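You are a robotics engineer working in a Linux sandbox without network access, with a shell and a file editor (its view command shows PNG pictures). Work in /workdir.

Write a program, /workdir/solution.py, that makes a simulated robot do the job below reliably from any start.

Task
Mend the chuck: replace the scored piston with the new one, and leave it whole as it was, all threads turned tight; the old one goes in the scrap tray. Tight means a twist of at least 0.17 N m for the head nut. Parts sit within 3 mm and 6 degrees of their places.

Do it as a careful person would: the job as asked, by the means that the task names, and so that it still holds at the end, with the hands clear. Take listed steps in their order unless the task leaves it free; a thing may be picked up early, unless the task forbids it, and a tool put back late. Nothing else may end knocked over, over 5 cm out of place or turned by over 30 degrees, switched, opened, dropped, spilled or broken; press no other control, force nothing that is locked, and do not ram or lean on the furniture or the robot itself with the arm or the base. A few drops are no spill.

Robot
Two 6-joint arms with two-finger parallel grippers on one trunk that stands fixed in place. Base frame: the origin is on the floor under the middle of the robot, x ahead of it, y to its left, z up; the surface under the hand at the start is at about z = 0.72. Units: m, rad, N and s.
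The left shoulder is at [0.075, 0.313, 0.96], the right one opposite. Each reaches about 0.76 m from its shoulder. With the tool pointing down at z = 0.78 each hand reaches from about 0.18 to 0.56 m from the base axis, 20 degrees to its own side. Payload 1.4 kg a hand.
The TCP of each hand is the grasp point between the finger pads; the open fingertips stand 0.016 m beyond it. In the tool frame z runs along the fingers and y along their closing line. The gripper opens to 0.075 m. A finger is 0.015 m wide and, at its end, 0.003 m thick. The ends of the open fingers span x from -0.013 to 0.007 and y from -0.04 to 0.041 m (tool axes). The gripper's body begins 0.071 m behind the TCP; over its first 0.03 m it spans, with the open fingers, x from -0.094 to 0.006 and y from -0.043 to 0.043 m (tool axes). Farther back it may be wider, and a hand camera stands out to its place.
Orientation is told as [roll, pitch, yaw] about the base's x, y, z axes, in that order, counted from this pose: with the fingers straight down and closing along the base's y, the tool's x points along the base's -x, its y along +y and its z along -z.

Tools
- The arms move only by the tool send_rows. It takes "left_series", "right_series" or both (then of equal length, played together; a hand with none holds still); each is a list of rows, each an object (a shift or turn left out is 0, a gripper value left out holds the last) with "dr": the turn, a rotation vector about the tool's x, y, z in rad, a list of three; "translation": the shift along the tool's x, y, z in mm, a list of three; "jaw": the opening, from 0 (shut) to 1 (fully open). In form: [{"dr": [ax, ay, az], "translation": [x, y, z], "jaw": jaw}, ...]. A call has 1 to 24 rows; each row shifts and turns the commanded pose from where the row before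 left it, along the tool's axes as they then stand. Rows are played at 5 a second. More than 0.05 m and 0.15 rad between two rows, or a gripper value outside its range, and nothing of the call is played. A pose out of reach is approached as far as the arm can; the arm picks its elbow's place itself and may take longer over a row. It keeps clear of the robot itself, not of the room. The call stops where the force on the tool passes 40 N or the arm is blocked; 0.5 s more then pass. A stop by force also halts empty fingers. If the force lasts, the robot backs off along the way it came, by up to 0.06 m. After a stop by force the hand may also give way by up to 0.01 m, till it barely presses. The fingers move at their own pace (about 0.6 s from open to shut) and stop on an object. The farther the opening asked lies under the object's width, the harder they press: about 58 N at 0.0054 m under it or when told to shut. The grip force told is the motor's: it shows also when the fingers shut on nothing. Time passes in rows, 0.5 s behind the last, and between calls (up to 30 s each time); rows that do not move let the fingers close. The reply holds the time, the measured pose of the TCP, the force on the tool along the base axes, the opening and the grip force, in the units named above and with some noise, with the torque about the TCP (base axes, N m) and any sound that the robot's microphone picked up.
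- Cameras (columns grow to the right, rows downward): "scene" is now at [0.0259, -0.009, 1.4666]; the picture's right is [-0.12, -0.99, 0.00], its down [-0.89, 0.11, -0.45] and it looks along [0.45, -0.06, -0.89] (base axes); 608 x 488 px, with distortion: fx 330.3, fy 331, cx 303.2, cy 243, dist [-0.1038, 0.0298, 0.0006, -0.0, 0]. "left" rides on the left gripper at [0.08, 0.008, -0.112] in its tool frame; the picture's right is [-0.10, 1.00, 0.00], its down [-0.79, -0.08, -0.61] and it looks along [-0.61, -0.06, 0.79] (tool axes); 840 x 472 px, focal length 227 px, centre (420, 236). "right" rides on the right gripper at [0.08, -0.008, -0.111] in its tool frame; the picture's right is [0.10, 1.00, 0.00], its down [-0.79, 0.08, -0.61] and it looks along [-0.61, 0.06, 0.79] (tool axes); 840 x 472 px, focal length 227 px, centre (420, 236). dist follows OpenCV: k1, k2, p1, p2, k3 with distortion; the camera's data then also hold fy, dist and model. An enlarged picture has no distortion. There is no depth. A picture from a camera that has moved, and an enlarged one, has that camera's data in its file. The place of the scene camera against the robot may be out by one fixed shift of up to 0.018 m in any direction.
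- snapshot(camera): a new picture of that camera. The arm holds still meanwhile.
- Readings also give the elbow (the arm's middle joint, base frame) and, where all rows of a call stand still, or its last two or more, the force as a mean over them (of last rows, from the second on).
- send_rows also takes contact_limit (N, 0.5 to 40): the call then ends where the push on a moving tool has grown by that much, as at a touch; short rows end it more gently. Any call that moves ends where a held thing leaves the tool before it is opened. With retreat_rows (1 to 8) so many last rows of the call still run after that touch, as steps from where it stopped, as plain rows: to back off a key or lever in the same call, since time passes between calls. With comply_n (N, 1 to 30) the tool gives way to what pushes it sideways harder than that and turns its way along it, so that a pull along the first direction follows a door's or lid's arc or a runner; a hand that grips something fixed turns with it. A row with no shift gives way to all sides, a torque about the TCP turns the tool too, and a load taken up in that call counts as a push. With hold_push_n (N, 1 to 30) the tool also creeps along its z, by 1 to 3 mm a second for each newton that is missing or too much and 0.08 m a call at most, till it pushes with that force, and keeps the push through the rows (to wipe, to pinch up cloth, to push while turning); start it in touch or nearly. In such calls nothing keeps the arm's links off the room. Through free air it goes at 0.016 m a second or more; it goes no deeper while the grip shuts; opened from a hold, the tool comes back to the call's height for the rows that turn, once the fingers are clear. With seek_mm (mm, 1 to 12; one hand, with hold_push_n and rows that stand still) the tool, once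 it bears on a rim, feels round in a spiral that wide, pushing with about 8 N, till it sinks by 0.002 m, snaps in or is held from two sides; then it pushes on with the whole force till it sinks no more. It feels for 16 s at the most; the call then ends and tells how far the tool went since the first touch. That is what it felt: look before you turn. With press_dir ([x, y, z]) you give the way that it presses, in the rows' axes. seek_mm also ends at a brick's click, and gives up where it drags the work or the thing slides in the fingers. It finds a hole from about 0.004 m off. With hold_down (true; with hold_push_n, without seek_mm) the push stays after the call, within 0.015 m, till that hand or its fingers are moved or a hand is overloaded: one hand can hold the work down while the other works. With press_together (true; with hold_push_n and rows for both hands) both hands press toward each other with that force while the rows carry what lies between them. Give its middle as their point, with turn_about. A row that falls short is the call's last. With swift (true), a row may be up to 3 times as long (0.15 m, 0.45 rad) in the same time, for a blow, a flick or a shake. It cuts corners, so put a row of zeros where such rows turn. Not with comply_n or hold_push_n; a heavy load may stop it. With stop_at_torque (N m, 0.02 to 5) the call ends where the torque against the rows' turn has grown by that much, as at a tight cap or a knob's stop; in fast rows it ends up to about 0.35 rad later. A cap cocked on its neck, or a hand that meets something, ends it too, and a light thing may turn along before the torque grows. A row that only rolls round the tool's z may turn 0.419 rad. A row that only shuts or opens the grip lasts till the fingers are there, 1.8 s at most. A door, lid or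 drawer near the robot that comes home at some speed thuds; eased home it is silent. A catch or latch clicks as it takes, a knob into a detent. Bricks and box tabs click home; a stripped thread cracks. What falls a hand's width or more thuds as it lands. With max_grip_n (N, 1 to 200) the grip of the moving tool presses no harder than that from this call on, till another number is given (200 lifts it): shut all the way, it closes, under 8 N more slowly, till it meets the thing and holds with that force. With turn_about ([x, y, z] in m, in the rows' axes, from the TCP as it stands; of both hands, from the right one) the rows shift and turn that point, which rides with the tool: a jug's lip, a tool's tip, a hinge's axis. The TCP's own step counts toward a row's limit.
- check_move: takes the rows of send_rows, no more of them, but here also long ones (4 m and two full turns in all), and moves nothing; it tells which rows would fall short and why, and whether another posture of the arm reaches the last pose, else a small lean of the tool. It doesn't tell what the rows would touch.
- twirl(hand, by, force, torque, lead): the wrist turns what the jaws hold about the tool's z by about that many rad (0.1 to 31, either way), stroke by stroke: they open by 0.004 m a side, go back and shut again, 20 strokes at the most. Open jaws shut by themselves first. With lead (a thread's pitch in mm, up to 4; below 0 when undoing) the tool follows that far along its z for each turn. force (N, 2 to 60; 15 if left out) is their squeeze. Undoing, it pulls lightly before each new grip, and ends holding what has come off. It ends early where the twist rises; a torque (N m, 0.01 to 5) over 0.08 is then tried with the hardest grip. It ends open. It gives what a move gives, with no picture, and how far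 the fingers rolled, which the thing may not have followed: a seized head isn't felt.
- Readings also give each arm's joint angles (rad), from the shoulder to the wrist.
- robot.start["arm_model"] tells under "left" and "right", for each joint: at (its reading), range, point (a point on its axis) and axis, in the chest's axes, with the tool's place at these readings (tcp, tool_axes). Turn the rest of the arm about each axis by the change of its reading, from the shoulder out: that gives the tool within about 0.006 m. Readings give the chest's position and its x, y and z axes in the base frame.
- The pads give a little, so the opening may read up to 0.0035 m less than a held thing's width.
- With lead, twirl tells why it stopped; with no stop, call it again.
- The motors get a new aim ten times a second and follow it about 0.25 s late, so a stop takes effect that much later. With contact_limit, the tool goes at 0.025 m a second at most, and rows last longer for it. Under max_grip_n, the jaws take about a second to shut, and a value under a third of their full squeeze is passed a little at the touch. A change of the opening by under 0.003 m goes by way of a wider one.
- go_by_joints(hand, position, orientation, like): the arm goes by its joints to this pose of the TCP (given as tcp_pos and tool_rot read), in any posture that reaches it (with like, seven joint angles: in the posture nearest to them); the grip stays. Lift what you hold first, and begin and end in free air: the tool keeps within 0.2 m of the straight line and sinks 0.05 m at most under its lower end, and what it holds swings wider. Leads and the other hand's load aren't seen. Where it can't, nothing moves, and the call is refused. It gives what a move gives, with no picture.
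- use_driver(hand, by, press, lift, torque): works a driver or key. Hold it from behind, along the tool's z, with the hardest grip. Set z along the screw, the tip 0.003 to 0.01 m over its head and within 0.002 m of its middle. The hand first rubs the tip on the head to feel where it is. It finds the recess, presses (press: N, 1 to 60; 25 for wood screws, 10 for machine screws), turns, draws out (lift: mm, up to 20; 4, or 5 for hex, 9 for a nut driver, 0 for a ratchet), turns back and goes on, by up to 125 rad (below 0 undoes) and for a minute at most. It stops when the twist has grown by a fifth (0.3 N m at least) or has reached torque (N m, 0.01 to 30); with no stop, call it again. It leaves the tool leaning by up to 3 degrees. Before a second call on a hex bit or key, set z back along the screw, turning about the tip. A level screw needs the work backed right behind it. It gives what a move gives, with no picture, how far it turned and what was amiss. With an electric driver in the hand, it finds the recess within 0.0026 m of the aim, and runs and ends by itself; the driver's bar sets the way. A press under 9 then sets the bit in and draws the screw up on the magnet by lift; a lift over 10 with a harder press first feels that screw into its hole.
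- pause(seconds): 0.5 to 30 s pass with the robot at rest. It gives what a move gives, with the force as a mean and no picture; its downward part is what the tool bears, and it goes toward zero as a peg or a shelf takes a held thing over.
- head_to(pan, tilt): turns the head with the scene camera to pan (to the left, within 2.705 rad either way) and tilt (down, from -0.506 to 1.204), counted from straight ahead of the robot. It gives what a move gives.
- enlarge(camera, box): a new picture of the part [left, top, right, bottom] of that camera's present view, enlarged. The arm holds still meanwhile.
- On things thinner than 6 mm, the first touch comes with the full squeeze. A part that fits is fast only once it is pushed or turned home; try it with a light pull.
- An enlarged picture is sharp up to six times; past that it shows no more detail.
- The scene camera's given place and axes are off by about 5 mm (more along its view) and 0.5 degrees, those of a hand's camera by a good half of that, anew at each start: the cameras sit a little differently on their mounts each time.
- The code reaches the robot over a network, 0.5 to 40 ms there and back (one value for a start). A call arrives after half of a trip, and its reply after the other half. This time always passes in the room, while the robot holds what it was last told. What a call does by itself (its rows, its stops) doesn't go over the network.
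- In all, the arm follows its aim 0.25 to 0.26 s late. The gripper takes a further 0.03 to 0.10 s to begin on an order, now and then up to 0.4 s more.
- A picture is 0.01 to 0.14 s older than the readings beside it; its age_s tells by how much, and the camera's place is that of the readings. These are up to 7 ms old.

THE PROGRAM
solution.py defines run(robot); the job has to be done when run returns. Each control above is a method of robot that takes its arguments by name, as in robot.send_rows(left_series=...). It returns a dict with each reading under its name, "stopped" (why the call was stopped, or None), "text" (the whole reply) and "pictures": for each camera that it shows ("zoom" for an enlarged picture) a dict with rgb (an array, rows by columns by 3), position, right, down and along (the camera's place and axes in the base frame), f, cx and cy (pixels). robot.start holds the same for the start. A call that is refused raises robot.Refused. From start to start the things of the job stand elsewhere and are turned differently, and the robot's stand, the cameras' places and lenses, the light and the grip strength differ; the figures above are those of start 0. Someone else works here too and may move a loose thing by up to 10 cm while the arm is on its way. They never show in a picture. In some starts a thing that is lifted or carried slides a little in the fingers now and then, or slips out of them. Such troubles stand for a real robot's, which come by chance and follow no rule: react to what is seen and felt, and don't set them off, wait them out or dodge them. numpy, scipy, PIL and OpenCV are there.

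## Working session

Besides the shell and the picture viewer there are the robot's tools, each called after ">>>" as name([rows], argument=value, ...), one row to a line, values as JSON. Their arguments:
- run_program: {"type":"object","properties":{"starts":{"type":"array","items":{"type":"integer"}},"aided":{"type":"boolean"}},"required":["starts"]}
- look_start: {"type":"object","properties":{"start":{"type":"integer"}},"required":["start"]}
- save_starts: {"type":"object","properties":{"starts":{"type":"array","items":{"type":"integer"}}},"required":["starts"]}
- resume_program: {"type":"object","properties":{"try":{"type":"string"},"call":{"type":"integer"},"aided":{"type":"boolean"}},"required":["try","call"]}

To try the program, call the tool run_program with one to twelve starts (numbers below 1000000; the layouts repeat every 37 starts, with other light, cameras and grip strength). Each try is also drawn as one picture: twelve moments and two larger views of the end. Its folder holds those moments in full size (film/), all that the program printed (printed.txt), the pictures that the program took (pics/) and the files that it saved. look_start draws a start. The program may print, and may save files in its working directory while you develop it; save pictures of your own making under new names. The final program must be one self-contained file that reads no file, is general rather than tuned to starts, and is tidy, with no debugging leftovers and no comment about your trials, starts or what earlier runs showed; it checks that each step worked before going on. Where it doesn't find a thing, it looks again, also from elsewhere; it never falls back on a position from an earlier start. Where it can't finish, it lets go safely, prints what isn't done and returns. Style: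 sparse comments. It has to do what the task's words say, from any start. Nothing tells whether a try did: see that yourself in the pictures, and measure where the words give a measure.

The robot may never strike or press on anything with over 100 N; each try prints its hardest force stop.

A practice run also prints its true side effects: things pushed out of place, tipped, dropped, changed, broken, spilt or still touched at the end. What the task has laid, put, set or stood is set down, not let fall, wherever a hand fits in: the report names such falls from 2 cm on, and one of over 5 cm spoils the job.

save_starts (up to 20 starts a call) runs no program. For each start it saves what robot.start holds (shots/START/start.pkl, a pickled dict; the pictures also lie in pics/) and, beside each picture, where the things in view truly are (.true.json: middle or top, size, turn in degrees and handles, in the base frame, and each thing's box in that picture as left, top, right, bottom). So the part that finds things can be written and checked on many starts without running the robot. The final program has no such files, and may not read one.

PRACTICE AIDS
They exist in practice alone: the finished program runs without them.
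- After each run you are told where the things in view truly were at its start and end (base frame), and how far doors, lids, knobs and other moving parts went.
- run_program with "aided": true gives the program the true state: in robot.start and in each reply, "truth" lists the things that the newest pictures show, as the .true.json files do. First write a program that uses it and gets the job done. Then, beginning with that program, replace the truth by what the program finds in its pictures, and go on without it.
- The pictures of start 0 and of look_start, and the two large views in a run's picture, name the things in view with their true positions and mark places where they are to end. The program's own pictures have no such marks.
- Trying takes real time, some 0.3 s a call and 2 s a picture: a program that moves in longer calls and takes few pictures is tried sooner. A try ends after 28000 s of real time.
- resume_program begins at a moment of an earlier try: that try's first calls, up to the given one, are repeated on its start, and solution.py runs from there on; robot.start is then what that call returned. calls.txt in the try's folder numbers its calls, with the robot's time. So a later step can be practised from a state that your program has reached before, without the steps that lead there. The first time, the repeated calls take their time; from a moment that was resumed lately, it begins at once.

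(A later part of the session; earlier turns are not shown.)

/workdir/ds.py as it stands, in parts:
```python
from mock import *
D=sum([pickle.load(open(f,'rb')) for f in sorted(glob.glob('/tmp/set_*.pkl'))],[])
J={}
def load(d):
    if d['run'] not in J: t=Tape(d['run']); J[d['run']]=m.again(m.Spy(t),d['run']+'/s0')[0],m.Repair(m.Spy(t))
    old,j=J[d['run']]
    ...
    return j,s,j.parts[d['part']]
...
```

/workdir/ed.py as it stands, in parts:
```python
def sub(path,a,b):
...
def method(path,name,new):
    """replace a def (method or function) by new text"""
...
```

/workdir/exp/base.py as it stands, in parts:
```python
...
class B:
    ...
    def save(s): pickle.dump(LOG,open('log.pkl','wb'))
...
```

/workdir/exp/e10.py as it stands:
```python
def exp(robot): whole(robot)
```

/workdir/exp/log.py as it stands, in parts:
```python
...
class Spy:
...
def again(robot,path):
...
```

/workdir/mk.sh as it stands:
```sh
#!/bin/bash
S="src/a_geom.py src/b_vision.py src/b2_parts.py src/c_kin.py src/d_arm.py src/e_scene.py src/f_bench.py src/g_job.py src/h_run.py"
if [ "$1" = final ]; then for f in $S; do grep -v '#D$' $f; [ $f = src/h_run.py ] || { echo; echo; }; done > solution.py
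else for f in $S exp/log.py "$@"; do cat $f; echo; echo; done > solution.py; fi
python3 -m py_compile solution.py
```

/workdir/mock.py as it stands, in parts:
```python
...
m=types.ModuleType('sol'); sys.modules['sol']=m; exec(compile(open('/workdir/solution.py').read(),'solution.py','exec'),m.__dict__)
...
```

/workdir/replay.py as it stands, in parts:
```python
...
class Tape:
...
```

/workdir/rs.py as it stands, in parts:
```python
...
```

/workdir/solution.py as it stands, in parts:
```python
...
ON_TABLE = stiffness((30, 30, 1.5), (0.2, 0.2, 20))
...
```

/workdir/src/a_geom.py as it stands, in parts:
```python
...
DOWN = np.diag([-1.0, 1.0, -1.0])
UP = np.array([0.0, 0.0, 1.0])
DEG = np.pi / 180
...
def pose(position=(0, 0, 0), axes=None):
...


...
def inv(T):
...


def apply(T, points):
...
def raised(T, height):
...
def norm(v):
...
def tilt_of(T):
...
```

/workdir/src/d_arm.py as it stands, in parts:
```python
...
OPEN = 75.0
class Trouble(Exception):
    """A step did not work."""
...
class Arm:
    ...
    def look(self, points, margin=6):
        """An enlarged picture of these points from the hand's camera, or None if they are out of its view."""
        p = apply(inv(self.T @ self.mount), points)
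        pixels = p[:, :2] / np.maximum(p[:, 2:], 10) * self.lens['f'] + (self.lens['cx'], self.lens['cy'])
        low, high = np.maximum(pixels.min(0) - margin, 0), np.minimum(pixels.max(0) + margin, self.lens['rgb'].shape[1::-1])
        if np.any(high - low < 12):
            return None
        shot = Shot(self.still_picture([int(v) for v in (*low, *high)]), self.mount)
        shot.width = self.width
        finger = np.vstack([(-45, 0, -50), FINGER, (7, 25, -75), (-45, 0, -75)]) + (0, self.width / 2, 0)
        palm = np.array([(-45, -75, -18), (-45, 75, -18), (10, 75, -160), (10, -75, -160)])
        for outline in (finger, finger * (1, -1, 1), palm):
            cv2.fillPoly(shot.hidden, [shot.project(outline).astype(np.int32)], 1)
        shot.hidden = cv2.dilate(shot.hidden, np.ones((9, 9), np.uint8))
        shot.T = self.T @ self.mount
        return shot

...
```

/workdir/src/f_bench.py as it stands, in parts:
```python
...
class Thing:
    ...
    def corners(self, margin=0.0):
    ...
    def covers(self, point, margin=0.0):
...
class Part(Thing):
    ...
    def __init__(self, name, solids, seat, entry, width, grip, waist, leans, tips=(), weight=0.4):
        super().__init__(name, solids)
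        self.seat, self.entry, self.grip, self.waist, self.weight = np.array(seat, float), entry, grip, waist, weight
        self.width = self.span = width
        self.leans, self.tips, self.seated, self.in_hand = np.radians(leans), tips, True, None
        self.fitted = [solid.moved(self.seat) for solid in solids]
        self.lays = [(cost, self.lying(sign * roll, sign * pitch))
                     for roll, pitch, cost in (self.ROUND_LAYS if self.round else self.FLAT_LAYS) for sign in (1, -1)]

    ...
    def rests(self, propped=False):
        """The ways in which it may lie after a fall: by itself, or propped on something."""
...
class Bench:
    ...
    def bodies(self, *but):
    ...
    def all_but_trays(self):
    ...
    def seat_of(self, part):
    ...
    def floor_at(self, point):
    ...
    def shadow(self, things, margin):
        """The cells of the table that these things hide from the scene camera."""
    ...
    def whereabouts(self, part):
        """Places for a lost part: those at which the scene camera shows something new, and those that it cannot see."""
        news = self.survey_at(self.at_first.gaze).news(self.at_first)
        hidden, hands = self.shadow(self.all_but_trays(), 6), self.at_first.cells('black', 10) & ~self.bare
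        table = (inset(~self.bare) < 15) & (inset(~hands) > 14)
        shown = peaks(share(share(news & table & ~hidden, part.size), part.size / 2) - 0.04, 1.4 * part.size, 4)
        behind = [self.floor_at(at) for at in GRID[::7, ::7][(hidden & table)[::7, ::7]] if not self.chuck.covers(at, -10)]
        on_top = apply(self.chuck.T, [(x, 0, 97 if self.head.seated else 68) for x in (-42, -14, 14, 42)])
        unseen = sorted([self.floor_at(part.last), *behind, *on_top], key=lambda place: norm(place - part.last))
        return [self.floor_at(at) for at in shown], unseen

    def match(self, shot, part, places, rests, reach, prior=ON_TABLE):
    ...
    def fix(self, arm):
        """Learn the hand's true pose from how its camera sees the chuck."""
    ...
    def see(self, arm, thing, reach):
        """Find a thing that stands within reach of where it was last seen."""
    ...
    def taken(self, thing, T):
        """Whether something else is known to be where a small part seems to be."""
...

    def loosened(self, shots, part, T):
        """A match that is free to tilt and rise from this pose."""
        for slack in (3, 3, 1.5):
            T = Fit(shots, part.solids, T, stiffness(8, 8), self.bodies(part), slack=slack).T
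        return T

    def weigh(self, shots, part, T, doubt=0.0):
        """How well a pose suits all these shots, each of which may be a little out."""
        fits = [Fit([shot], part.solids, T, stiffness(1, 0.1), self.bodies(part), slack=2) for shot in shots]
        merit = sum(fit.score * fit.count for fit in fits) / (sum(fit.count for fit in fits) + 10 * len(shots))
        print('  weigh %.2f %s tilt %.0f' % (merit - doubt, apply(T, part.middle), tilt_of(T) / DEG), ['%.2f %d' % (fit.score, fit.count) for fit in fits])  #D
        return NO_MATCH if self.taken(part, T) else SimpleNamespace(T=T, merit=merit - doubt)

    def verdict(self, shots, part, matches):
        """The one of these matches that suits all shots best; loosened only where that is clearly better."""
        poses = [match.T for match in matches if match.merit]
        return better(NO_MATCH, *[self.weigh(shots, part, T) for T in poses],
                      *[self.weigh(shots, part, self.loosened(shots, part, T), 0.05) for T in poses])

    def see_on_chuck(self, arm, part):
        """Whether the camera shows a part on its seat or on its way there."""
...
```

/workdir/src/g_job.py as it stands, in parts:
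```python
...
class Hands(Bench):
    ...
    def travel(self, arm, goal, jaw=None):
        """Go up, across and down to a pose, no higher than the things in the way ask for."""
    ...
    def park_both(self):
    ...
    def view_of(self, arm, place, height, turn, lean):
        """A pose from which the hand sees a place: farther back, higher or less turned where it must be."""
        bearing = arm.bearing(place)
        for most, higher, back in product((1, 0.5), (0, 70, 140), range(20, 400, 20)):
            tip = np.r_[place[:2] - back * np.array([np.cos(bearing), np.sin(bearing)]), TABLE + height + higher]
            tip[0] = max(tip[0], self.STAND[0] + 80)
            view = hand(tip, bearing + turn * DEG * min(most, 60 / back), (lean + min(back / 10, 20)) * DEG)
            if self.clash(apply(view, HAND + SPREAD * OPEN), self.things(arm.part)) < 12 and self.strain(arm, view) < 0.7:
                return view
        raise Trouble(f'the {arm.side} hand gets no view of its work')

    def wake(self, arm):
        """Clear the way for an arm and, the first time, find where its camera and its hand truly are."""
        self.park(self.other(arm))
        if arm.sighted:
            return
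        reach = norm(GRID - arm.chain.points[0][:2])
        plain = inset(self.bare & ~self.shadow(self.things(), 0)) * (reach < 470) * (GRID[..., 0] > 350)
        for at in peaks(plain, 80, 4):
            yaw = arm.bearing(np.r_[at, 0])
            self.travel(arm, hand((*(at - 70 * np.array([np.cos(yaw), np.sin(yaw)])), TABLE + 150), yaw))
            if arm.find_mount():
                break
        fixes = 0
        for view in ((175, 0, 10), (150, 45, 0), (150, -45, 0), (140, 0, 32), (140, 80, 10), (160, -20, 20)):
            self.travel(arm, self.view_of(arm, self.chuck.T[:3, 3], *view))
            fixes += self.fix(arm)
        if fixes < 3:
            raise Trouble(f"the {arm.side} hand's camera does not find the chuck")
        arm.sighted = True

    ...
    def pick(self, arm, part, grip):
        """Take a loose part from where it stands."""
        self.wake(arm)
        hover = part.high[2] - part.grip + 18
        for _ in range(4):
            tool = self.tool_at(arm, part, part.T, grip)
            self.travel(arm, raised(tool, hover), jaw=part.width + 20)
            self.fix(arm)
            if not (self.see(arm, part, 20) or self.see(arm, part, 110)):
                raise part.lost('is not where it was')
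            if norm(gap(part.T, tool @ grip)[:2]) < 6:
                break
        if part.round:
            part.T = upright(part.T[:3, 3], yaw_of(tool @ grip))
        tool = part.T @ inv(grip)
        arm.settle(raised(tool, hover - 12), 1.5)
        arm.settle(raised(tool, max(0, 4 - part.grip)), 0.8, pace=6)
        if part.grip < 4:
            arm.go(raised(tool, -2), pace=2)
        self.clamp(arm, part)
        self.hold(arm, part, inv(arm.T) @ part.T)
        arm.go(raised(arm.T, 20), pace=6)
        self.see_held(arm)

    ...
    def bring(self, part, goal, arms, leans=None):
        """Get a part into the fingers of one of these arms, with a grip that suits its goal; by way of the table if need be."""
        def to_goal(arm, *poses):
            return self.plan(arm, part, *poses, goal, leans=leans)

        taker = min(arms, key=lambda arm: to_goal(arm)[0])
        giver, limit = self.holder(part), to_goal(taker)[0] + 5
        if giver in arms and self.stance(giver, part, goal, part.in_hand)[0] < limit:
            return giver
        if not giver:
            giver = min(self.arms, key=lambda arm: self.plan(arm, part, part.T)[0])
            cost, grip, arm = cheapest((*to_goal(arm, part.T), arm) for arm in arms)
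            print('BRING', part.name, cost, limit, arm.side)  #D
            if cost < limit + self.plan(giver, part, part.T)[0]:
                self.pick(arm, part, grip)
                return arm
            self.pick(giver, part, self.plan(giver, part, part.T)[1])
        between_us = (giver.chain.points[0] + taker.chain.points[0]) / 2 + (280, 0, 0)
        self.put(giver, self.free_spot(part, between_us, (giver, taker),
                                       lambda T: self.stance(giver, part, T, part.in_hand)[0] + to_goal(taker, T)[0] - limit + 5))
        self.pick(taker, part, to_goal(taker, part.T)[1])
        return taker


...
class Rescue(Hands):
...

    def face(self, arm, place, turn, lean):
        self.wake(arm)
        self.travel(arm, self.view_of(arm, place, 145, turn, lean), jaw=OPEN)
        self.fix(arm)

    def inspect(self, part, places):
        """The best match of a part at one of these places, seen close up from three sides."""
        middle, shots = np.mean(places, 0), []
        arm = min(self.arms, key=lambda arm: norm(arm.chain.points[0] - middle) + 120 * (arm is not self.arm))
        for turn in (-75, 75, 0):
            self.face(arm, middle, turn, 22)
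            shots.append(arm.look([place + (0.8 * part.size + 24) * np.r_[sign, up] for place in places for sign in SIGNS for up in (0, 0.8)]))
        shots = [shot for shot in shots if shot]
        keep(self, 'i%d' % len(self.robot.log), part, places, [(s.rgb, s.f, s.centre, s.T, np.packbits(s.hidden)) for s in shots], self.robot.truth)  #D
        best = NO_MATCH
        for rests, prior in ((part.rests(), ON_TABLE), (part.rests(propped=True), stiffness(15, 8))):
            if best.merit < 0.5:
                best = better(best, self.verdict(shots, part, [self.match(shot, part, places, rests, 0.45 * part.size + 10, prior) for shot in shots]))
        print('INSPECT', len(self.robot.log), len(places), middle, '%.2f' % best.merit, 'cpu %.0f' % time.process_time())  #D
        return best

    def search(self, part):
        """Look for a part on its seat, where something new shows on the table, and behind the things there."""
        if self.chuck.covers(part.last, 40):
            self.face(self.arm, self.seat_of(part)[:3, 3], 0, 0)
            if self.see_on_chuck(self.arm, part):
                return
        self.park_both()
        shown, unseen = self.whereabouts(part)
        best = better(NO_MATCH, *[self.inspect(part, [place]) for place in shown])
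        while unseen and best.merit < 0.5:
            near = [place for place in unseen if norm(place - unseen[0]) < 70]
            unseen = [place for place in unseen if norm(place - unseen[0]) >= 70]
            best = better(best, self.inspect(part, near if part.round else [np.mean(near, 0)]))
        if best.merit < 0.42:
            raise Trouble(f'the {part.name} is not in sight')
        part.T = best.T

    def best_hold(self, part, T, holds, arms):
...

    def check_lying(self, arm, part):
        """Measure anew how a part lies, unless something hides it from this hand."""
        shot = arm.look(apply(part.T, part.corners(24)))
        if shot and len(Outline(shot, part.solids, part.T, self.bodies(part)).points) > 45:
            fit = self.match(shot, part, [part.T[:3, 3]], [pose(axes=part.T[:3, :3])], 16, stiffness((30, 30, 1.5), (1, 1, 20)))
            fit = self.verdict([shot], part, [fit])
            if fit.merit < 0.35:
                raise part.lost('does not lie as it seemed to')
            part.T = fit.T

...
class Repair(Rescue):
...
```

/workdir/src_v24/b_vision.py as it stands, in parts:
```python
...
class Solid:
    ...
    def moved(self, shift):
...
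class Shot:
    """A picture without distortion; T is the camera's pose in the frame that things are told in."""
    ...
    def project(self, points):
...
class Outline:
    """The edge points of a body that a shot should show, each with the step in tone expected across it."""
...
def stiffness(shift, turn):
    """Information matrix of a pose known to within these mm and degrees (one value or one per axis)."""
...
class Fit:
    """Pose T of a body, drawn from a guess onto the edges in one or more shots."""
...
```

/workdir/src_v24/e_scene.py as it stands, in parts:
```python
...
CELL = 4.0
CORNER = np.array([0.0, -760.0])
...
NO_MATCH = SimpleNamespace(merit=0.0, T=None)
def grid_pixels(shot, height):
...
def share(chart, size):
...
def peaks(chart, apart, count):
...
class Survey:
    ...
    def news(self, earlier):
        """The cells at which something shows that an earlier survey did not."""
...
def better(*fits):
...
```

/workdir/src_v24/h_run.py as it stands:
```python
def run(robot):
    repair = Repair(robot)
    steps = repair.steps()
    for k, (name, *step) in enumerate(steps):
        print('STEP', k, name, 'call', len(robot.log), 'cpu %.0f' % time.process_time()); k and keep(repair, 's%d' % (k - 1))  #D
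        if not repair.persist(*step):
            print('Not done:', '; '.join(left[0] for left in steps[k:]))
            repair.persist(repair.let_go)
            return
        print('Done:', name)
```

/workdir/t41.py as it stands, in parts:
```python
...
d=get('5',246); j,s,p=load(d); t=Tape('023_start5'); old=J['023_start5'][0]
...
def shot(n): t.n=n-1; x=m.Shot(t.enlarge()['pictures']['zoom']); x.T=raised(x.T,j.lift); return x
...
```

```bash
cd /workdir && ./mk.sh exp/e10.py && cat > di.py <<'E'
from mock import *
np.set_printoptions(precision=1,suppress=True,linewidth=200)
SP={}
def case(run,n):
    if run not in SP: SP[run]=m.Spy(Tape(run))
    j,part,places,S,truth=m.again(SP[run],'%s/i%d'%(run,n)); shots=[]
    for rgb,f,c,T,h in S:
        s=m.Shot(dict(rgb=rgb,f=f,cx=c[0]+.5,cy=c[1]+.5),T); s.hidden=np.unpackbits(h)[:s.hidden.size].reshape(s.hidden.shape); shots.append(s)
    fresh=m.Repair(SP[run])
    for a,b in zip(j.parts,fresh.parts):
        for k in('solids','bulk','hull','fitted','lays','tips','low','high','middle'): setattr(a,k,getattr(b,k))
    return j,part,places,shots,truth
def cases(pat='024_*'):
    return sorted((f.split('/')[1],int(f.split('/i')[1][:-4])) for f in glob.glob('runs/%s/i*.pkl'%pat))
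def crop(s,at,r,size=300,outl=()):
    c=s.project(at); k=s.f/apply(inv(s.T),at)[2]; z=size/(2*r*k)
    M=np.array([[z,0,size/2-z*c[0]],[0,z,size/2-z*c[1]]]); im=cv2.warpAffine(s.rgb,M,(size,size),flags=cv2.INTER_CUBIC)
    for o,col in zip(outl,((0,255,0),(255,0,255))):
        for p in o.pixels: cv2.circle(im,tuple(np.round(M@np.r_[p,1]).astype(int).tolist()),1,col,-1)
    return im
def sheet(ims,cols,path='/tmp/m.png'):
    h,w=max(i.shape[0] for i in ims),max(i.shape[1] for i in ims); S=np.zeros((h*((len(ims)-1)//cols+1),w*cols,3),np.uint8)
    for k,i in enumerate(ims): S[k//cols*h:k//cols*h+i.shape[0],k%cols*w:k%cols*w+i.shape[1]]=i
    Image.fromarray(S).save(path)
def quiet(f,*a,**k):
    with contextlib.redirect_stdout(io.StringIO()): return f(*a,**k)
E
cat > t54.py <<'E'
from di import *
import re,ast
R=[]
for run,n in cases():
    txt=open('runs/%s/out.txt'%run).read(); mer=float(re.search(r'INSPECT %d .*\] ([\d.]+)'%n,txt)[1])
    j,part,places,shots,truth=case(run,n)
    R.append((run,n,part.name,mer))
pickle.dump(R,open('/tmp/cases.pkl','wb'))
print(len(R)); print([(r[0][9:],r[1],r[3]) for r in R if 'bush' in r[2] and r[3]>.42]); print([(t['name'],t.get('centre'),t.get('tilt')) for t in truth])
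E
python3 t54.py
```

```text
469
[('0', 441, 0.59), ('0', 515, 0.67), ('1', 523, 0.65), ('12', 670, 0.69), ('12', 708, 0.67), ('22', 621, 0.67), ('22', 689, 0.65), ('22', 758, 0.65), ('22', 831, 0.64), ('22', 901, 0.64), ('22', 973, 0.65), ('22', 1042, 0.65), ('22', 1104, 0.65), ('22', 1177, 0.65), ('22', 1248, 0.65), ('22', 1320, 0.65), ('22', 1388, 0.65), ('22', 1460, 0.64), ('22', 1533, 0.65), ('22', 1605, 0.64), ('22', 1680, 0.64), ('22', 1752, 0.64), ('22', 1822, 0.65), ('25', 288, 0.67), ('25', 358, 0.61), ('25', 422, 0.67), ('3', 268, 0.66), ('31', 628, 0.65), ('31', 702, 0.59), ('31', 772, 0.67), ('34', 385, 0.66), ('36', 553, 0.65), ('36', 613, 0.6), ('36', 680, 0.67), ('5', 365, 0.66), ('5', 440, 0.63), ('5', 466, 0.63), ('5', 508, 0.63), ('9', 263, 0.66)]
[('new piston', [0.388, 0.123, 0.742], 0), ('head gasket', [0.4, 0.347, 0.723], 0), ('jaw head', [0.433, 0.266, 0.737], 0), ('head nut', [0.523, -0.002, 0.733], 0), ('head nut', [0.385, 0.028, 0.729], 0), ('scored piston', [0.5, -0.031, 0.746], 0), ('scrap tray', None, None), ('scrap tray', [0.497, -0.03, 0.732], 0), ('leaflet', [0.728, -0.021, 0.853], 0), ('blue piston tray', [0.415, -0.322, 0.725], 0)]
```

```bash
cd /workdir && cat > t55.py <<'E'
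from di import *
ims=[]
for run,n in (('22',621),('22',689),('1',523),('12',708),('36',680),('25',358)):
    j,part,places,shots,truth=case('024_start'+run,n)
    res=[]
    for r in part.rests()[:2]:
        f=[quiet(j.match,s,part,places,[r],22) for s in shots]; f=max(f,key=lambda f:f.merit); T=f.T
        for sl in (3,1.5): T=Fit(shots,part.solids,T,stiffness(8,.1),j.bodies(part),slack=sl).T
        T0=raised(T,j.floor_at(T[:3,3])[2]+r[2,3]-T[2,3])
        for sl in (3,1.5): T0=Fit(shots,part.solids,T0,stiffness((8,8,.01),.1),j.bodies(part),slack=sl).T
        res+=[T]; print(run,n,'tilt',round(tilt_of(r)/DEG),'free',apply(T,part.middle),'%.2f'%quiet(j.weigh,shots,part,T).merit,'floor %.2f'%quiet(j.weigh,shots,part,T0).merit,[(t['centre'],t['tilt']) for t in truth if 'bush' in t['name']])
    at=apply(res[0],part.middle)
    ims+=[crop(s,at,24,250) for s in shots]+[crop(s,at,24,250,[Outline(s,part.solids,T) for T in res]) for s in shots]
sheet(ims,6)
E
python3 t55.py
```

```text
22 621 tilt 0 free [312.9 162.8 723.2] 0.63 floor 0.62 [([0.316, 0.164, 0.727], 180)]
22 621 tilt 180 free [313.  162.8 727.4] 0.65 floor 0.65 [([0.316, 0.164, 0.727], 180)]
22 689 tilt 0 free [368.  359.9 723. ] 0.64 floor 0.63 [([0.37, 0.36, 0.727], 180)]
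22 689 tilt 180 free [368.  359.9 727.3] 0.63 floor 0.63 [([0.37, 0.36, 0.727], 180)]
1 523 tilt 0 free [650.6 -79.  723. ] 0.65 floor 0.64 [([0.652, -0.078, 0.727], 180)]
1 523 tilt 180 free [650.5 -79.  727.4] 0.61 floor 0.61 [([0.652, -0.078, 0.727], 180)]
12 708 tilt 0 free [385.1 344.5 727.4] 0.67 floor 0.67 [([0.387, 0.34, 0.727], 0)]
12 708 tilt 180 free [385.1 344.5 731.9] 0.47 floor 0.47 [([0.387, 0.34, 0.727], 0)]
36 680 tilt 0 free [386.  102.7 726.8] 0.67 floor 0.67 [([0.385, 0.107, 0.727], 0)]
36 680 tilt 180 free [386.  102.7 731.3] 0.46 floor 0.46 [([0.385, 0.107, 0.727], 0)]
25 358 tilt 0 free [347.9  64.1 728.3] 0.29 floor 0.29 [([0.347, 0.057, 0.733], 90)]
25 358 tilt 180 free [347.1  61.8 729.8] 0.26 floor 0.27 [([0.347, 0.057, 0.733], 90)]
```

View /tmp/m.png

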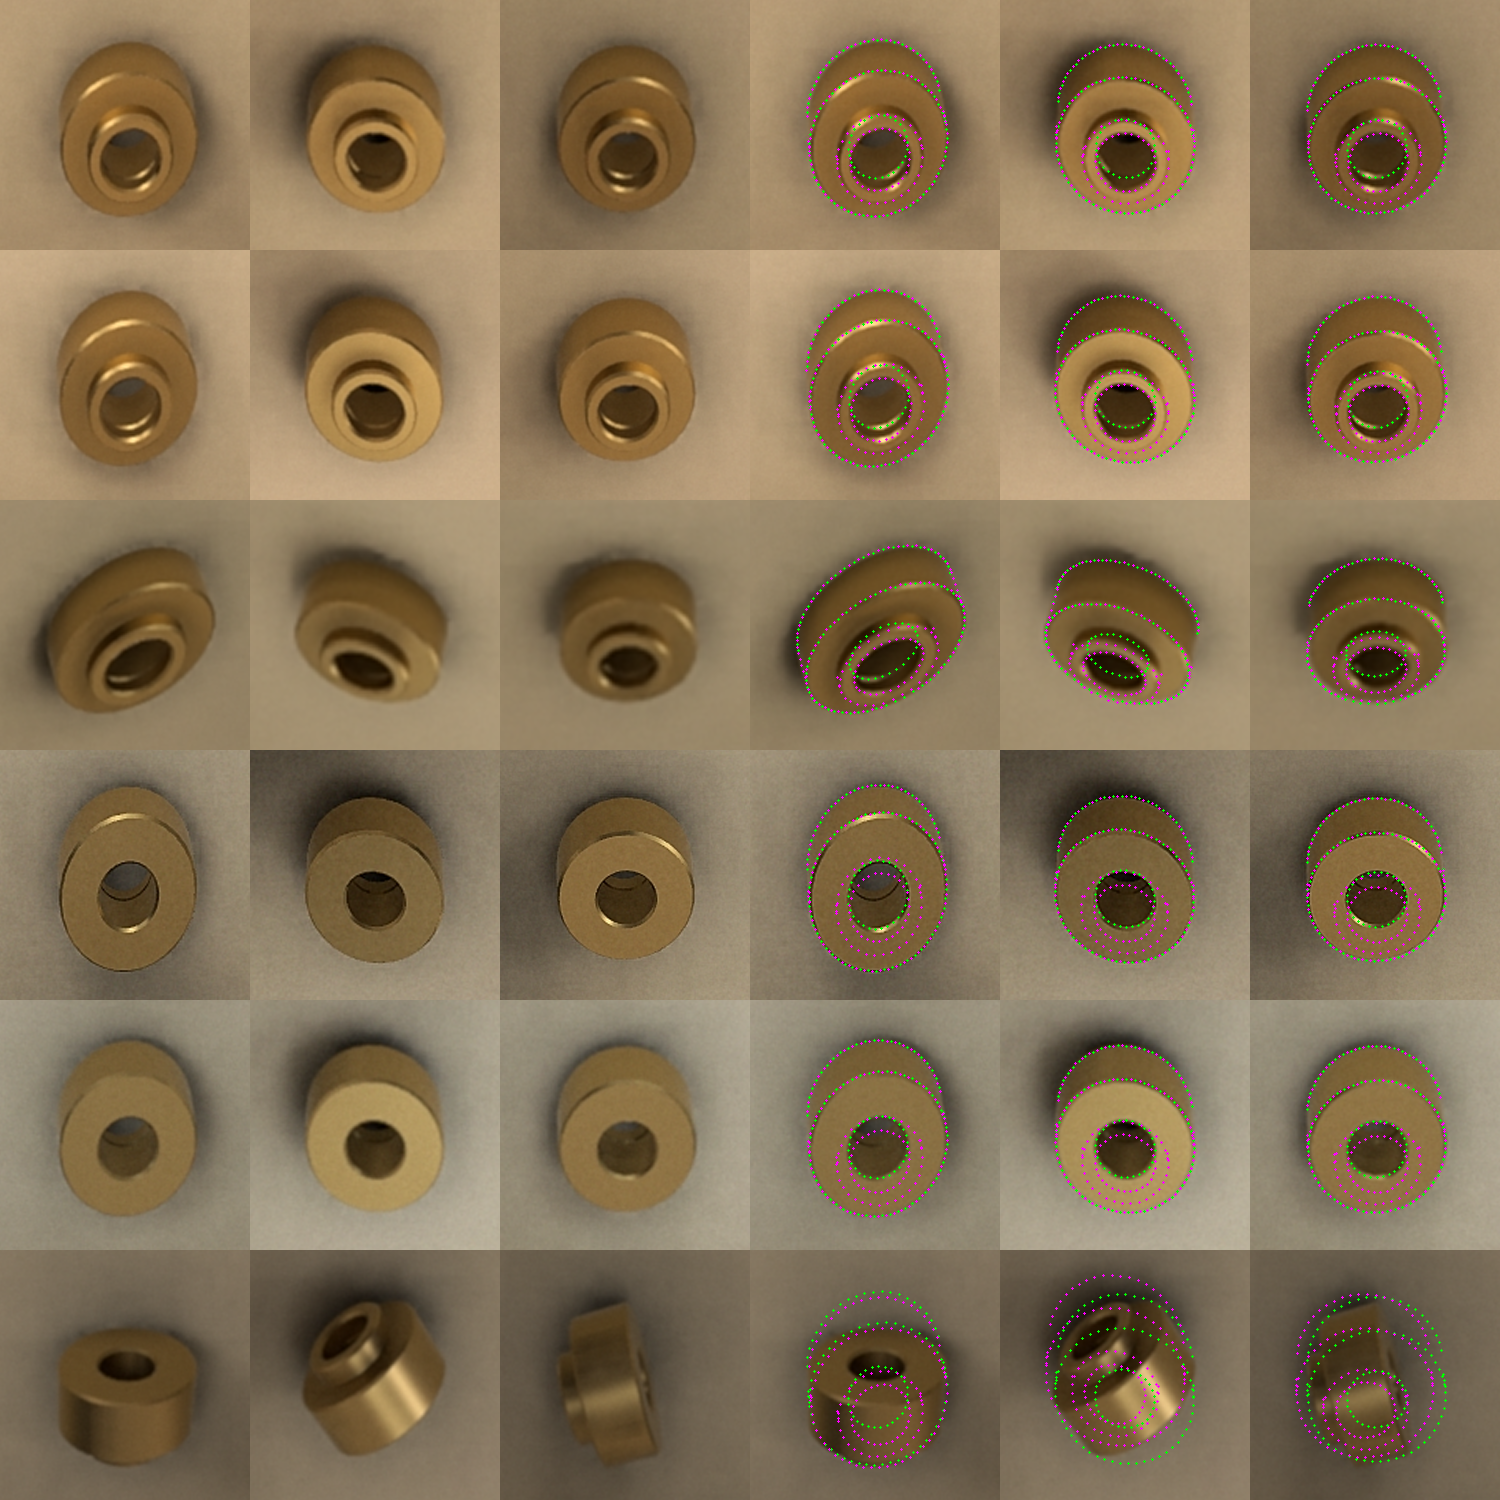

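```bash
cd /workdir && cp solution.py /tmp/sol_cache.py && cat > t56.py <<'E'
from di import *
R=pickle.load(open('/tmp/cases.pkl','rb')); k=int(sys.argv[1]); out={}
R=[r for r in R if not(r[0].endswith('t22') and r[1]>760)]
rng=np.random.default_rng(0); R=[r for r in R if r[3]>.3 or rng.random()<.12]; print(len(R),flush=True)
for run,n,name,mer in R[k::2]:
    j,part,places,shots,truth=case(run,n); res=[]
    for rests,prior in ((part.rests(),ON_TABLE),(part.rests(propped=True),stiffness(15,8)))[:1+(mer<.56)]:
        res.append([SimpleNamespace(T=f.T,merit=f.merit) for f in [quiet(j.match,s,part,places,rests,.45*part.size+10,prior) for s in shots]])
    out[run,n]=res; pickle.dump(out,open('/tmp/mt_%d.pkl'%k,'wb'))
E
(OMP_NUM_THREADS=1 python3 t56.py 0 >/tmp/t56_0.txt 2>&1 &) ; (OMP_NUM_THREADS=1 python3 t56.py 1 >/tmp/t56_1.txt 2>&1 &) ; sleep 20; cat /tmp/t56_0.txt; cat t41.py; cat replay.py
```

```text
171
from ds import *
m.keep=lambda *a:None
d=get('5',246); j,s,p=load(d); t=Tape('023_start5'); old=J['023_start5'][0]
j.arm=j.arms[0]; j.lift=old.lift
def shot(n): t.n=n-1; x=m.Shot(t.enlarge()['pictures']['zoom']); x.T=raised(x.T,j.lift); return x
j.at_first=m.Survey(shot(min(t.pics)),j.gaze); j.scene_shot=lambda:shot(248)
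p.last=d['truth'][0]+(30,0,100); a,b=j.whereabouts(p); print(a,d['truth'],len(b))
j.face=lambda *a:None; j.park_both=lambda:None; j.see_on_chuck=lambda *a:False
S=iter([load(get('5',n))[1] for n in (226,232,246)]*10); j.arm.look=lambda pts:(np.array(pts).shape,next(S))[1]
j.search(p)
"""Replays a run's own solution.py against its logged replies."""
import sys,os,types,pickle,glob,json,io,contextlib
import numpy as np
from PIL import Image
class End(BaseException): pass
class Tape:
    class Refused(Exception): pass
    def __init__(s,run,until=None):
        s.run=run='/workdir/runs/'+run; s.tape=pickle.load(open(run+'/log.pkl','rb')); s.n=0; s.until=until or len(s.tape)
        f=run+'/start.pkl'
        s.start=pickle.load(open(f if os.path.exists(f) else '/workdir/shots/%s/start.pkl'%run.split('start')[-1],'rb'))
        s.pics=dict(zip([l[0] for l in s.tape if l[1]=='enlarge'],sorted(glob.glob(run+'/pics/*_zoom.png'),key=lambda f:int(f.split('/')[-1].split('_')[0]))))
    def __getattr__(s,name):
        def f(**k):
            if s.n>=s.until: raise End()
            l=s.tape[s.n]; s.n+=1
            if l[1]!=name: print('DIVERGED',l[0],l[1],name,file=sys.stderr); raise End()
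            r=dict(l[3])
            if name=='enlarge':
                p=json.load(open(s.pics[l[0]][:-4]+'.json')); p['rgb']=np.array(Image.open(s.pics[l[0]]).convert('RGB')); r['pictures']={'zoom':p}
            return r
        return f
def module(run):
    m=types.ModuleType('sol'); sys.modules['sol']=m
    exec(compile(open('/workdir/runs/'+run+'/solution.py').read(),'solution.py','exec'),m.__dict__)
    m.keep=lambda *a:None
    return m
def play(m,run,until=None):
    t=Tape(run,until); s=m.Spy(t); jobs=[]; init=m.Bench.__init__
    def hook(j,r): jobs.append(j); init(j,r)
    m.Bench.__init__=hook; out=io.StringIO()
    with contextlib.redirect_stdout(out):
        try: m.exp(s)
        except End: pass
        except m.Trouble: pass
    m.Bench.__init__=init
    return jobs[0],out.getvalue()
```

```bash
cd /workdir && cat > t57.py <<'E'
from di import *
import re
R=pickle.load(open('/tmp/cases.pkl','rb')); S={}
for run,n,name,mer in R:
    if run.endswith('t22') and n>760: continue
    j,part,places,shots,truth=case(run,n); key=(run,hash(j.survey.shot.rgb.tobytes()))
    e=S.setdefault(key,dict(run=run,n=n,true=None,cnt=0)); e['cnt']+=1
    if mer>.5 and e['true'] is None:
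        c=[np.array(t['centre'])*1000 for t in truth if name.split()[-1] in t['name'] and t.get('centre')]
        if c: e['true']=min(c,key=lambda c:norm(c-np.mean(places,0)))
pickle.dump(list(S.values()),open('/tmp/searches.pkl','wb')); print(len(S),sum(e['true'] is not None for e in S.values()))
E
OMP_NUM_THREADS=1 python3 t57.py
cat > t58.py <<'E'
from di import *
S=pickle.load(open('/tmp/searches.pkl','rb')); ims=[]; rank=[]; extra=0
for e in S:
    j,part,places,shots,truth=case(e['run'],e['n']); j.survey_at=lambda g:j.survey
    shown,unseen=j.whereabouts(part)
    d=[norm(p[:2]-e['true'][:2]) for p in shown] if e['true'] is not None else [999]*len(shown)
    r=next((k for k,v in enumerate(d) if v<25),-1); extra+=sum(v>=25 for v in d)
    if e['true'] is not None: rank.append(r)
    if r<0 and e['true'] is not None: print(e['run'],e['n'],part.name,'not shown; unseen at',min(norm(p[:2]-e['true'][:2]) for p in unseen).round())
    if sum(v>=25 for v in d)>1 and len(ims)<8 and e['run'] not in [i[0] for i in ims]:
        sh=j.survey.shot; px=grid_pixels(sh,10).astype(np.float32); im=cv2.resize(cv2.remap(sh.rgb,px[...,0],px[...,1],1),None,fx=3,fy=3)
        for ch,col in((j.survey.news(j.at_first),(0,255,0)),(j.shadow(j.all_but_trays(),6),(0,0,255))):
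            b=cv2.resize(ch.astype(np.uint8),None,fx=3,fy=3,interpolation=0); cv2.drawContours(im,cv2.findContours(b,cv2.RETR_LIST,cv2.CHAIN_APPROX_NONE)[0],-1,col,1)
        for p in shown: cv2.circle(im,tuple(((p[:2]-CORNER)/CELL*3+1).astype(int)[::-1].tolist()),4,(255,0,0),-1)
        ims.append((e['run'],im[::-1,::-1][170:530,150:850]))
print(np.bincount(np.array(rank)+1),'false',extra)
if ims: sheet([i[1] for i in ims],2)
E
OMP_NUM_THREADS=1 python3 t58.py
```

```text
102 89
024_start1 197 head nut not shown; unseen at 5.0
024_start1 481 guide bush not shown; unseen at 13.0
024_start12 428 head nut not shown; unseen at 6.0
024_start12 471 head nut not shown; unseen at 11.0
024_start12 517 head nut not shown; unseen at 4.0
024_start12 616 guide bush not shown; unseen at 5.0
024_start22 107 head nut not shown; unseen at 13.0
024_start3 560 new piston not shown; unseen at 13.0
024_start36 424 head nut not shown; unseen at 8.0
024_start36 485 head nut not shown; unseen at 9.0
[10 75  2  1  1] false 194
```

View /tmp/m.png

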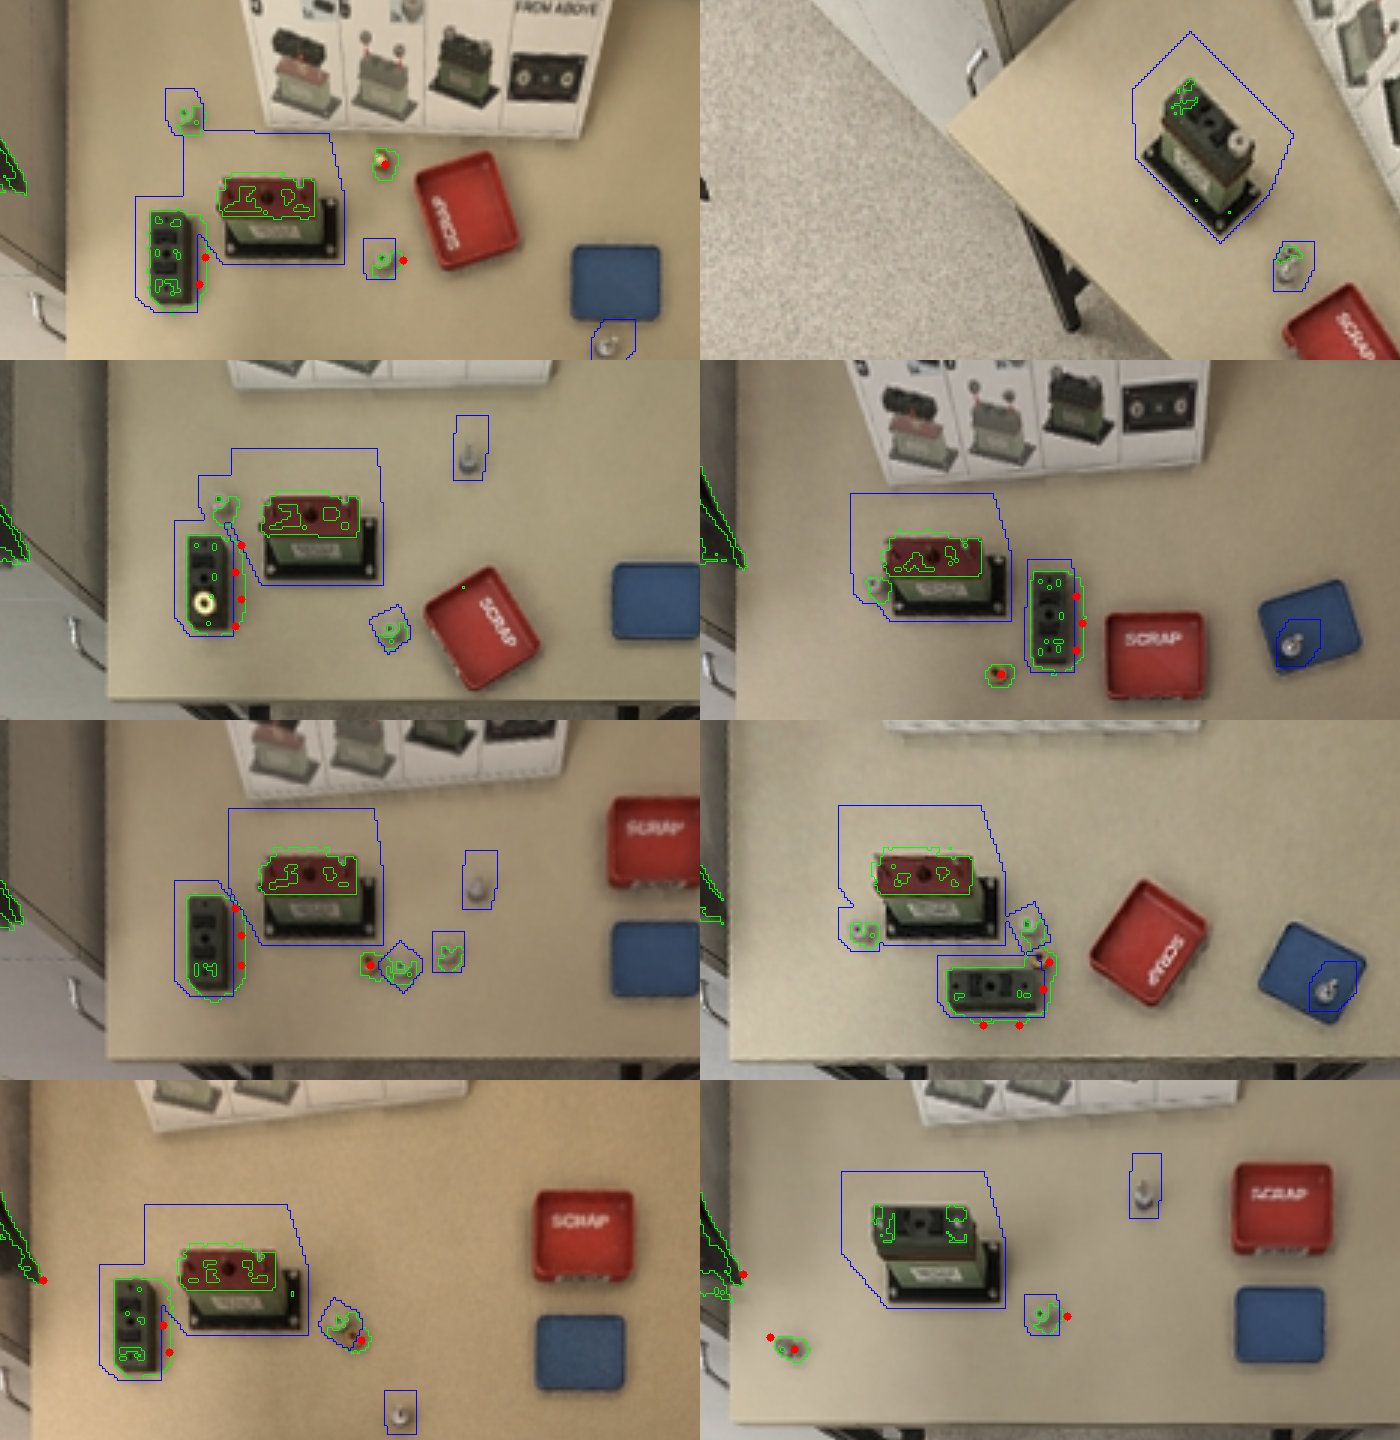

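```bash
cd /workdir && for s in $(ls runs | grep ^024); do python3 rs.py $s 0 3000 | awk -v s=$s '{b[NR]=$0} /true .*, (1[0-9]|[0-9]|2[0-9])\] /{ if(!d){print s; for(i=NR-4;i<=NR;i++)print "   " b[i]; d=1}}'; done | cut -c1-150; grep -c "not in sight" runs/024_*/out.txt | grep -v ':0'; for s in $(grep -l "not in sight" runs/024_*/out.txt | cut -d/ -f2); do echo $s; python3 rs.py $s 0 3000 | grep -v "^ true $" | uniq | grep -B4 "not in sight" | cut -c1-130| head -14; done
```

```text
024_start1
   FOUND 669 scored piston [ 272.3 -156.5 742.0] 0.055222993488995814
    true 
   INJECT 703 new piston [ 620.6 -123.7 806.0]
   Trouble: the new piston has slipped.
    true [966, -161, 10] y135 t105
024_start18
   
   
   INJECT 84 head nut [414.9 297.1 810.2]
   Trouble: the head nut has slipped.
    true [123, 304, 13] y-127 t90 [485, 183, 826] y-90 t0
024_start31
   
   
   INJECT 88 head nut [348.3 175.7 804.2]
   Trouble: the head nut has slipped.
    true [139, 663, 13] y-56 t90 [435, 183, 826] y-90 t0
runs/024_start18/out.txt:2
runs/024_start22/out.txt:3
runs/024_start31/out.txt:3
024_start18
INJECT 84 head nut [414.9 297.1 810.2]
Trouble: the head nut has slipped.
 true [123, 304, 13] y-127 t90 [485, 183, 826] y-90 t0
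Trouble: the head nut is not in sight.
024_start22
FOUND 119 head nut [429.9 324.7 730.3] 0.056161238156491246
INJECT 183 head nut [354.7 155.4 805.7]
Trouble: the head nut has slipped.
 true [432, 326, 729] y-50 t0 [251, -448, 731] y90 t90
Trouble: the head nut is not in sight.
024_start31
INJECT 88 head nut [348.3 175.7 804.2]
Trouble: the head nut has slipped.
 true [139, 663, 13] y-56 t90 [435, 183, 826] y-90 t0
Trouble: the head nut is not in sight.
```

```bash
cd /workdir && python3 - <<'E'
exec(open('ed.py').read())
method('f_bench.py','loosened','''
    def loosened(self, shots, part, T, tilt):
        """A match that is free to rise from this pose, and to tilt by about these degrees."""
        for slack in (3, 3, 1.5):
            T = Fit(shots, part.solids, T, stiffness(8, tilt), self.bodies(part), slack=slack).T
        return T
''')
method('f_bench.py','weigh','''
    def weigh(self, shots, part, T, doubt=0.0):
        """How well a pose suits the table's height and all these shots, each of which may be a little out."""
        fits = [Fit([shot], part.solids, T, stiffness(1, 0.1), self.bodies(part), slack=2) for shot in shots]
        merit = sum(fit.score * fit.count for fit in fits) / (sum(fit.count for fit in fits) + 10 * len(shots))
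        height = apply(T, part.hull)[:, 2].min() - self.floor_at(T[:3, 3])[2]
        doubt += np.interp(height, (-8, -1.5, 1.5, 4), (0.25, 0, 0, 0.03))
        print('  weigh %.2f %s tilt %.0f' % (merit - doubt, apply(T, part.middle), tilt_of(T) / DEG), ['%.2f %d' % (fit.score, fit.count) for fit in fits])  #D
        return NO_MATCH if self.taken(part, T) else SimpleNamespace(T=T, merit=merit - doubt)
''')
method('f_bench.py','verdict','''
    def verdict(self, shots, part, matches):
        """The one of these matches that suits all shots best, either way up; tilted only where that is clearly better."""
        poses = [match.T @ way for match in matches if match.merit for way in part.ways_up]
        return better(NO_MATCH, *[self.weigh(shots, part, self.loosened(shots, part, T, tilt), doubt)
                                  for T in poses for tilt, doubt in ((0.01, 0.0), (8, 0.05))])
''')
sub('f_bench.py',"""        self.fitted = [solid.moved(self.seat) for solid in solids]
""","""        self.fitted = [solid.moved(self.seat) for solid in solids]
        self.ways_up = [np.eye(4), pose(2 * waist * UP, DOWN)][:1 + (5 < waist < 20)]
""")
sub('f_bench.py',"self.shadow(self.all_but_trays(), 6), self.at_first","self.shadow(self.all_but_trays(), 13), self.at_first")
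sub('g_job.py','''"""A pose from which the hand sees a place: farther back, higher or less turned where it must be."""''',
 '''"""A pose from which the hand sees a place, if it has one: farther back, higher or less turned where it must be."""''')
sub('g_job.py',"""        raise Trouble(f'the {arm.side} hand gets no view of its work')
""","""        return None

    def face(self, arm, place, *view):
        \"\"\"Go to a view of a place; tells whether the camera finds the chuck from there.\"\"\"
        goal = self.view_of(arm, place, *view)
        if goal is not None:
            self.travel(arm, goal, jaw=OPEN)
        return goal is not None and self.fix(arm)
""")
sub('g_job.py',"""        fixes = 0
        for view in ((175, 0, 10), (150, 45, 0), (150, -45, 0), (140, 0, 32), (140, 80, 10), (160, -20, 20)):
            self.travel(arm, self.view_of(arm, self.chuck.T[:3, 3], *view))
            fixes += self.fix(arm)
        if fixes < 3:
""","""        views = ((175, 0, 10), (150, 45, 0), (150, -45, 0), (140, 0, 32), (140, 80, 10), (160, -20, 20))
        if sum(self.face(arm, self.chuck.T[:3, 3], *view) for view in views) < 3:
""")
sub('g_job.py',"""    def face(self, arm, place, turn, lean):
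        self.wake(arm)
        self.travel(arm, self.view_of(arm, place, 145, turn, lean), jaw=OPEN)
        self.fix(arm)

""","")
sub('g_job.py',"""        for turn in (-75, 75, 0):
            self.face(arm, middle, turn, 22)
""","""        self.wake(arm)
        for turn in (-75, 75, 0):
            self.face(arm, middle, 145, turn, 22)
""")
method('g_job.py','search','''
    def search(self, part):
        """Look for a part on its seat, where something new shows on the table, and behind the things there."""
        if self.chuck.covers(part.last, 40):
            self.wake(self.arm)
            self.face(self.arm, self.seat_of(part)[:3, 3], 145, 0, 0)
            if self.see_on_chuck(self.arm, part):
                return
        self.park_both()
        best = NO_MATCH
        for places in self.whereabouts(part):
            if best.merit < 0.5:
                best = better(best, self.inspect(part, places))
        if best.merit < 0.42:
            raise Trouble(f'the {part.name} is not in sight')
        part.T = best.T
''')
sub('f_bench.py','''"""Places for a lost part: those at which the scene camera shows something new, and those that it cannot see."""''',
 '''"""Groups of places for a lost part: first where the scene camera shows something new, then where it cannot see."""''')
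sub('f_bench.py',"""        shown = peaks(share(share(news & table & ~hidden, part.size), part.size / 2) - 0.04, 1.4 * part.size, 4)
""","""        for at in peaks(share(share(news & table & ~hidden, part.size), part.size / 2) - 0.04, 1.4 * part.size, 4):
            yield [self.floor_at(at)]
""")
sub('f_bench.py',"""        return [self.floor_at(at) for at in shown], unseen
""","""        while unseen:
            near = [place for place in unseen if norm(place - unseen[0]) < 70]
            unseen = [place for place in unseen if norm(place - unseen[0]) >= 70]
            yield near if part.round else [np.mean(near, 0)]
""")
method('g_job.py','check_lying','''
    def check_lying(self, arm, part):
        """Measure anew where a part lies, if this hand sees enough of it."""
        shot = arm.look(apply(part.T, part.corners(24)))
        if shot:
            fit = self.match(shot, part, [part.T[:3, 3]], [pose(axes=part.T[:3, :3])], 16, stiffness((30, 30, 0.05), (0.3, 0.3, 20)))
            if fit.merit > 0.4 and fit.count > 45:
                part.T = fit.T
''')
sub('g_job.py',"""        if giver in arms and self.stance""","""        if limit == np.inf:
            raise Trouble(f'no hand gets the {part.name} to its place')
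        if giver in arms and self.stance""")
E
sed -i "s/'low','high','middle')/'low','high','middle','ways_up')/" di.py
./mk.sh exp/e10.py; sleep 200; python3 -c "
import pickle; print([len(pickle.load(open('/tmp/mt_%d.pkl'%k,'rb'))) for k in (0,1)])"; pgrep -f t56
```

```text
[22, 22]
9825
9827
```

```bash
cd /workdir && python3 - <<'E'
exec(open('ed.py').read())
sub('f_bench.py',"stiffness(8, tilt)","stiffness(8, (tilt, tilt, 8))")
E
./mk.sh exp/e10.py
cat > t59.py <<'E'
from di import *
R={(r[0],r[1]):r for r in pickle.load(open('/tmp/cases.pkl','rb'))}
M=pickle.load(open('/tmp/mt_%s.pkl'%sys.argv[1],'rb')); out=[]
for (run,n),res in M.items():
    j,part,places,shots,truth=case(run,n); best=NO_MATCH
    for r in res:
        if best.merit<.5: best=better(best,quiet(j.verdict,shots,part,r))
    c=[(np.array(t['centre'])*1000,t['tilt']) for t in truth if part.name.replace('head ','') in t['name'] and t.get('centre')]
    if best.T is None: continue
    mid=apply(best.T,part.middle); c=min(c,key=lambda c:norm(c[0]-mid),default=(mid+999,0))
    out.append((run[9:],n,part.name,R[run,n][3],best.merit,mid-c[0],tilt_of(best.T)/DEG,c[1]))
pickle.dump(out,open('/tmp/vd_%s.pkl'%sys.argv[1],'wb'))
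E
cat > t60.py <<'E'
import pickle,numpy as np
np.set_printoptions(precision=1,suppress=True,linewidth=200)
O=sorted(sum([pickle.load(open('/tmp/vd_%d.pkl'%k,'rb')) for k in (0,1)],[]),key=lambda o:o[:2])
good=[o for o in O if np.linalg.norm(o[5][:2])<14 and abs(o[6]-o[7])<8 and abs(o[5][2])<4]
print(len(O),'good',len(good),np.percentile([o[4] for o in good],[0,5,25,50,100])*100,'z',np.percentile([o[5][2] for o in good],[0,5,50,95,100]))
for o in O:
    ok=any(o is g for g in good)
    if (not ok and o[4]>.38) or (ok and o[4]<.52) or (o[3]>.5 and not ok): print(ok,*o[:3],'%.2f -> %.2f'%o[3:5],o[5],round(o[6]),o[7])
E
sleep 570
```

```text
(no output)
```

```bash
cd /workdir && while pgrep -f t56.py >/dev/null; do sleep 5; done; export OMP_NUM_THREADS=1; python3 t59.py 0 & python3 t59.py 1; wait; python3 t60.py
```

```text
154 good 90 [47.1 56.7 62.4 65.9 72.6] z [-3.6 -1.2 -0.2  0.5  1.5]
False 0 247 head nut 0.60 -> 0.44 [-7.7  2.2 -4.4] 54 90
False 12 283 head nut 0.73 -> 0.42 [-1.3  7.1  0.6] 54 0
False 12 428 head nut 0.55 -> 0.49 [0.5 0.2 0.1] 166 90
False 25 606 new piston 0.62 -> 0.24 [18.5  5.6 -7.3] 90 0
False 25 616 new piston 0.64 -> 0.38 [ -6.    6.1 -20.9] 180 0
False 36 303 head nut 0.45 -> 0.39 [ 4.5 -7.5 -6.3] 90 90
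False 36 436 head nut 0.53 -> 0.46 [ 4.  -6.8 -5.1] 90 90
False 5 151 head nut 0.43 -> 0.42 [ 4.   6.5 -3.4] 54 90
True 5 161 head nut 0.61 -> 0.47 [ 4.7 10.1 -1.4] 90 90
False 9 363 scored piston 0.47 -> 0.47 [ 3.2 24.5  0.1] 90 90
```

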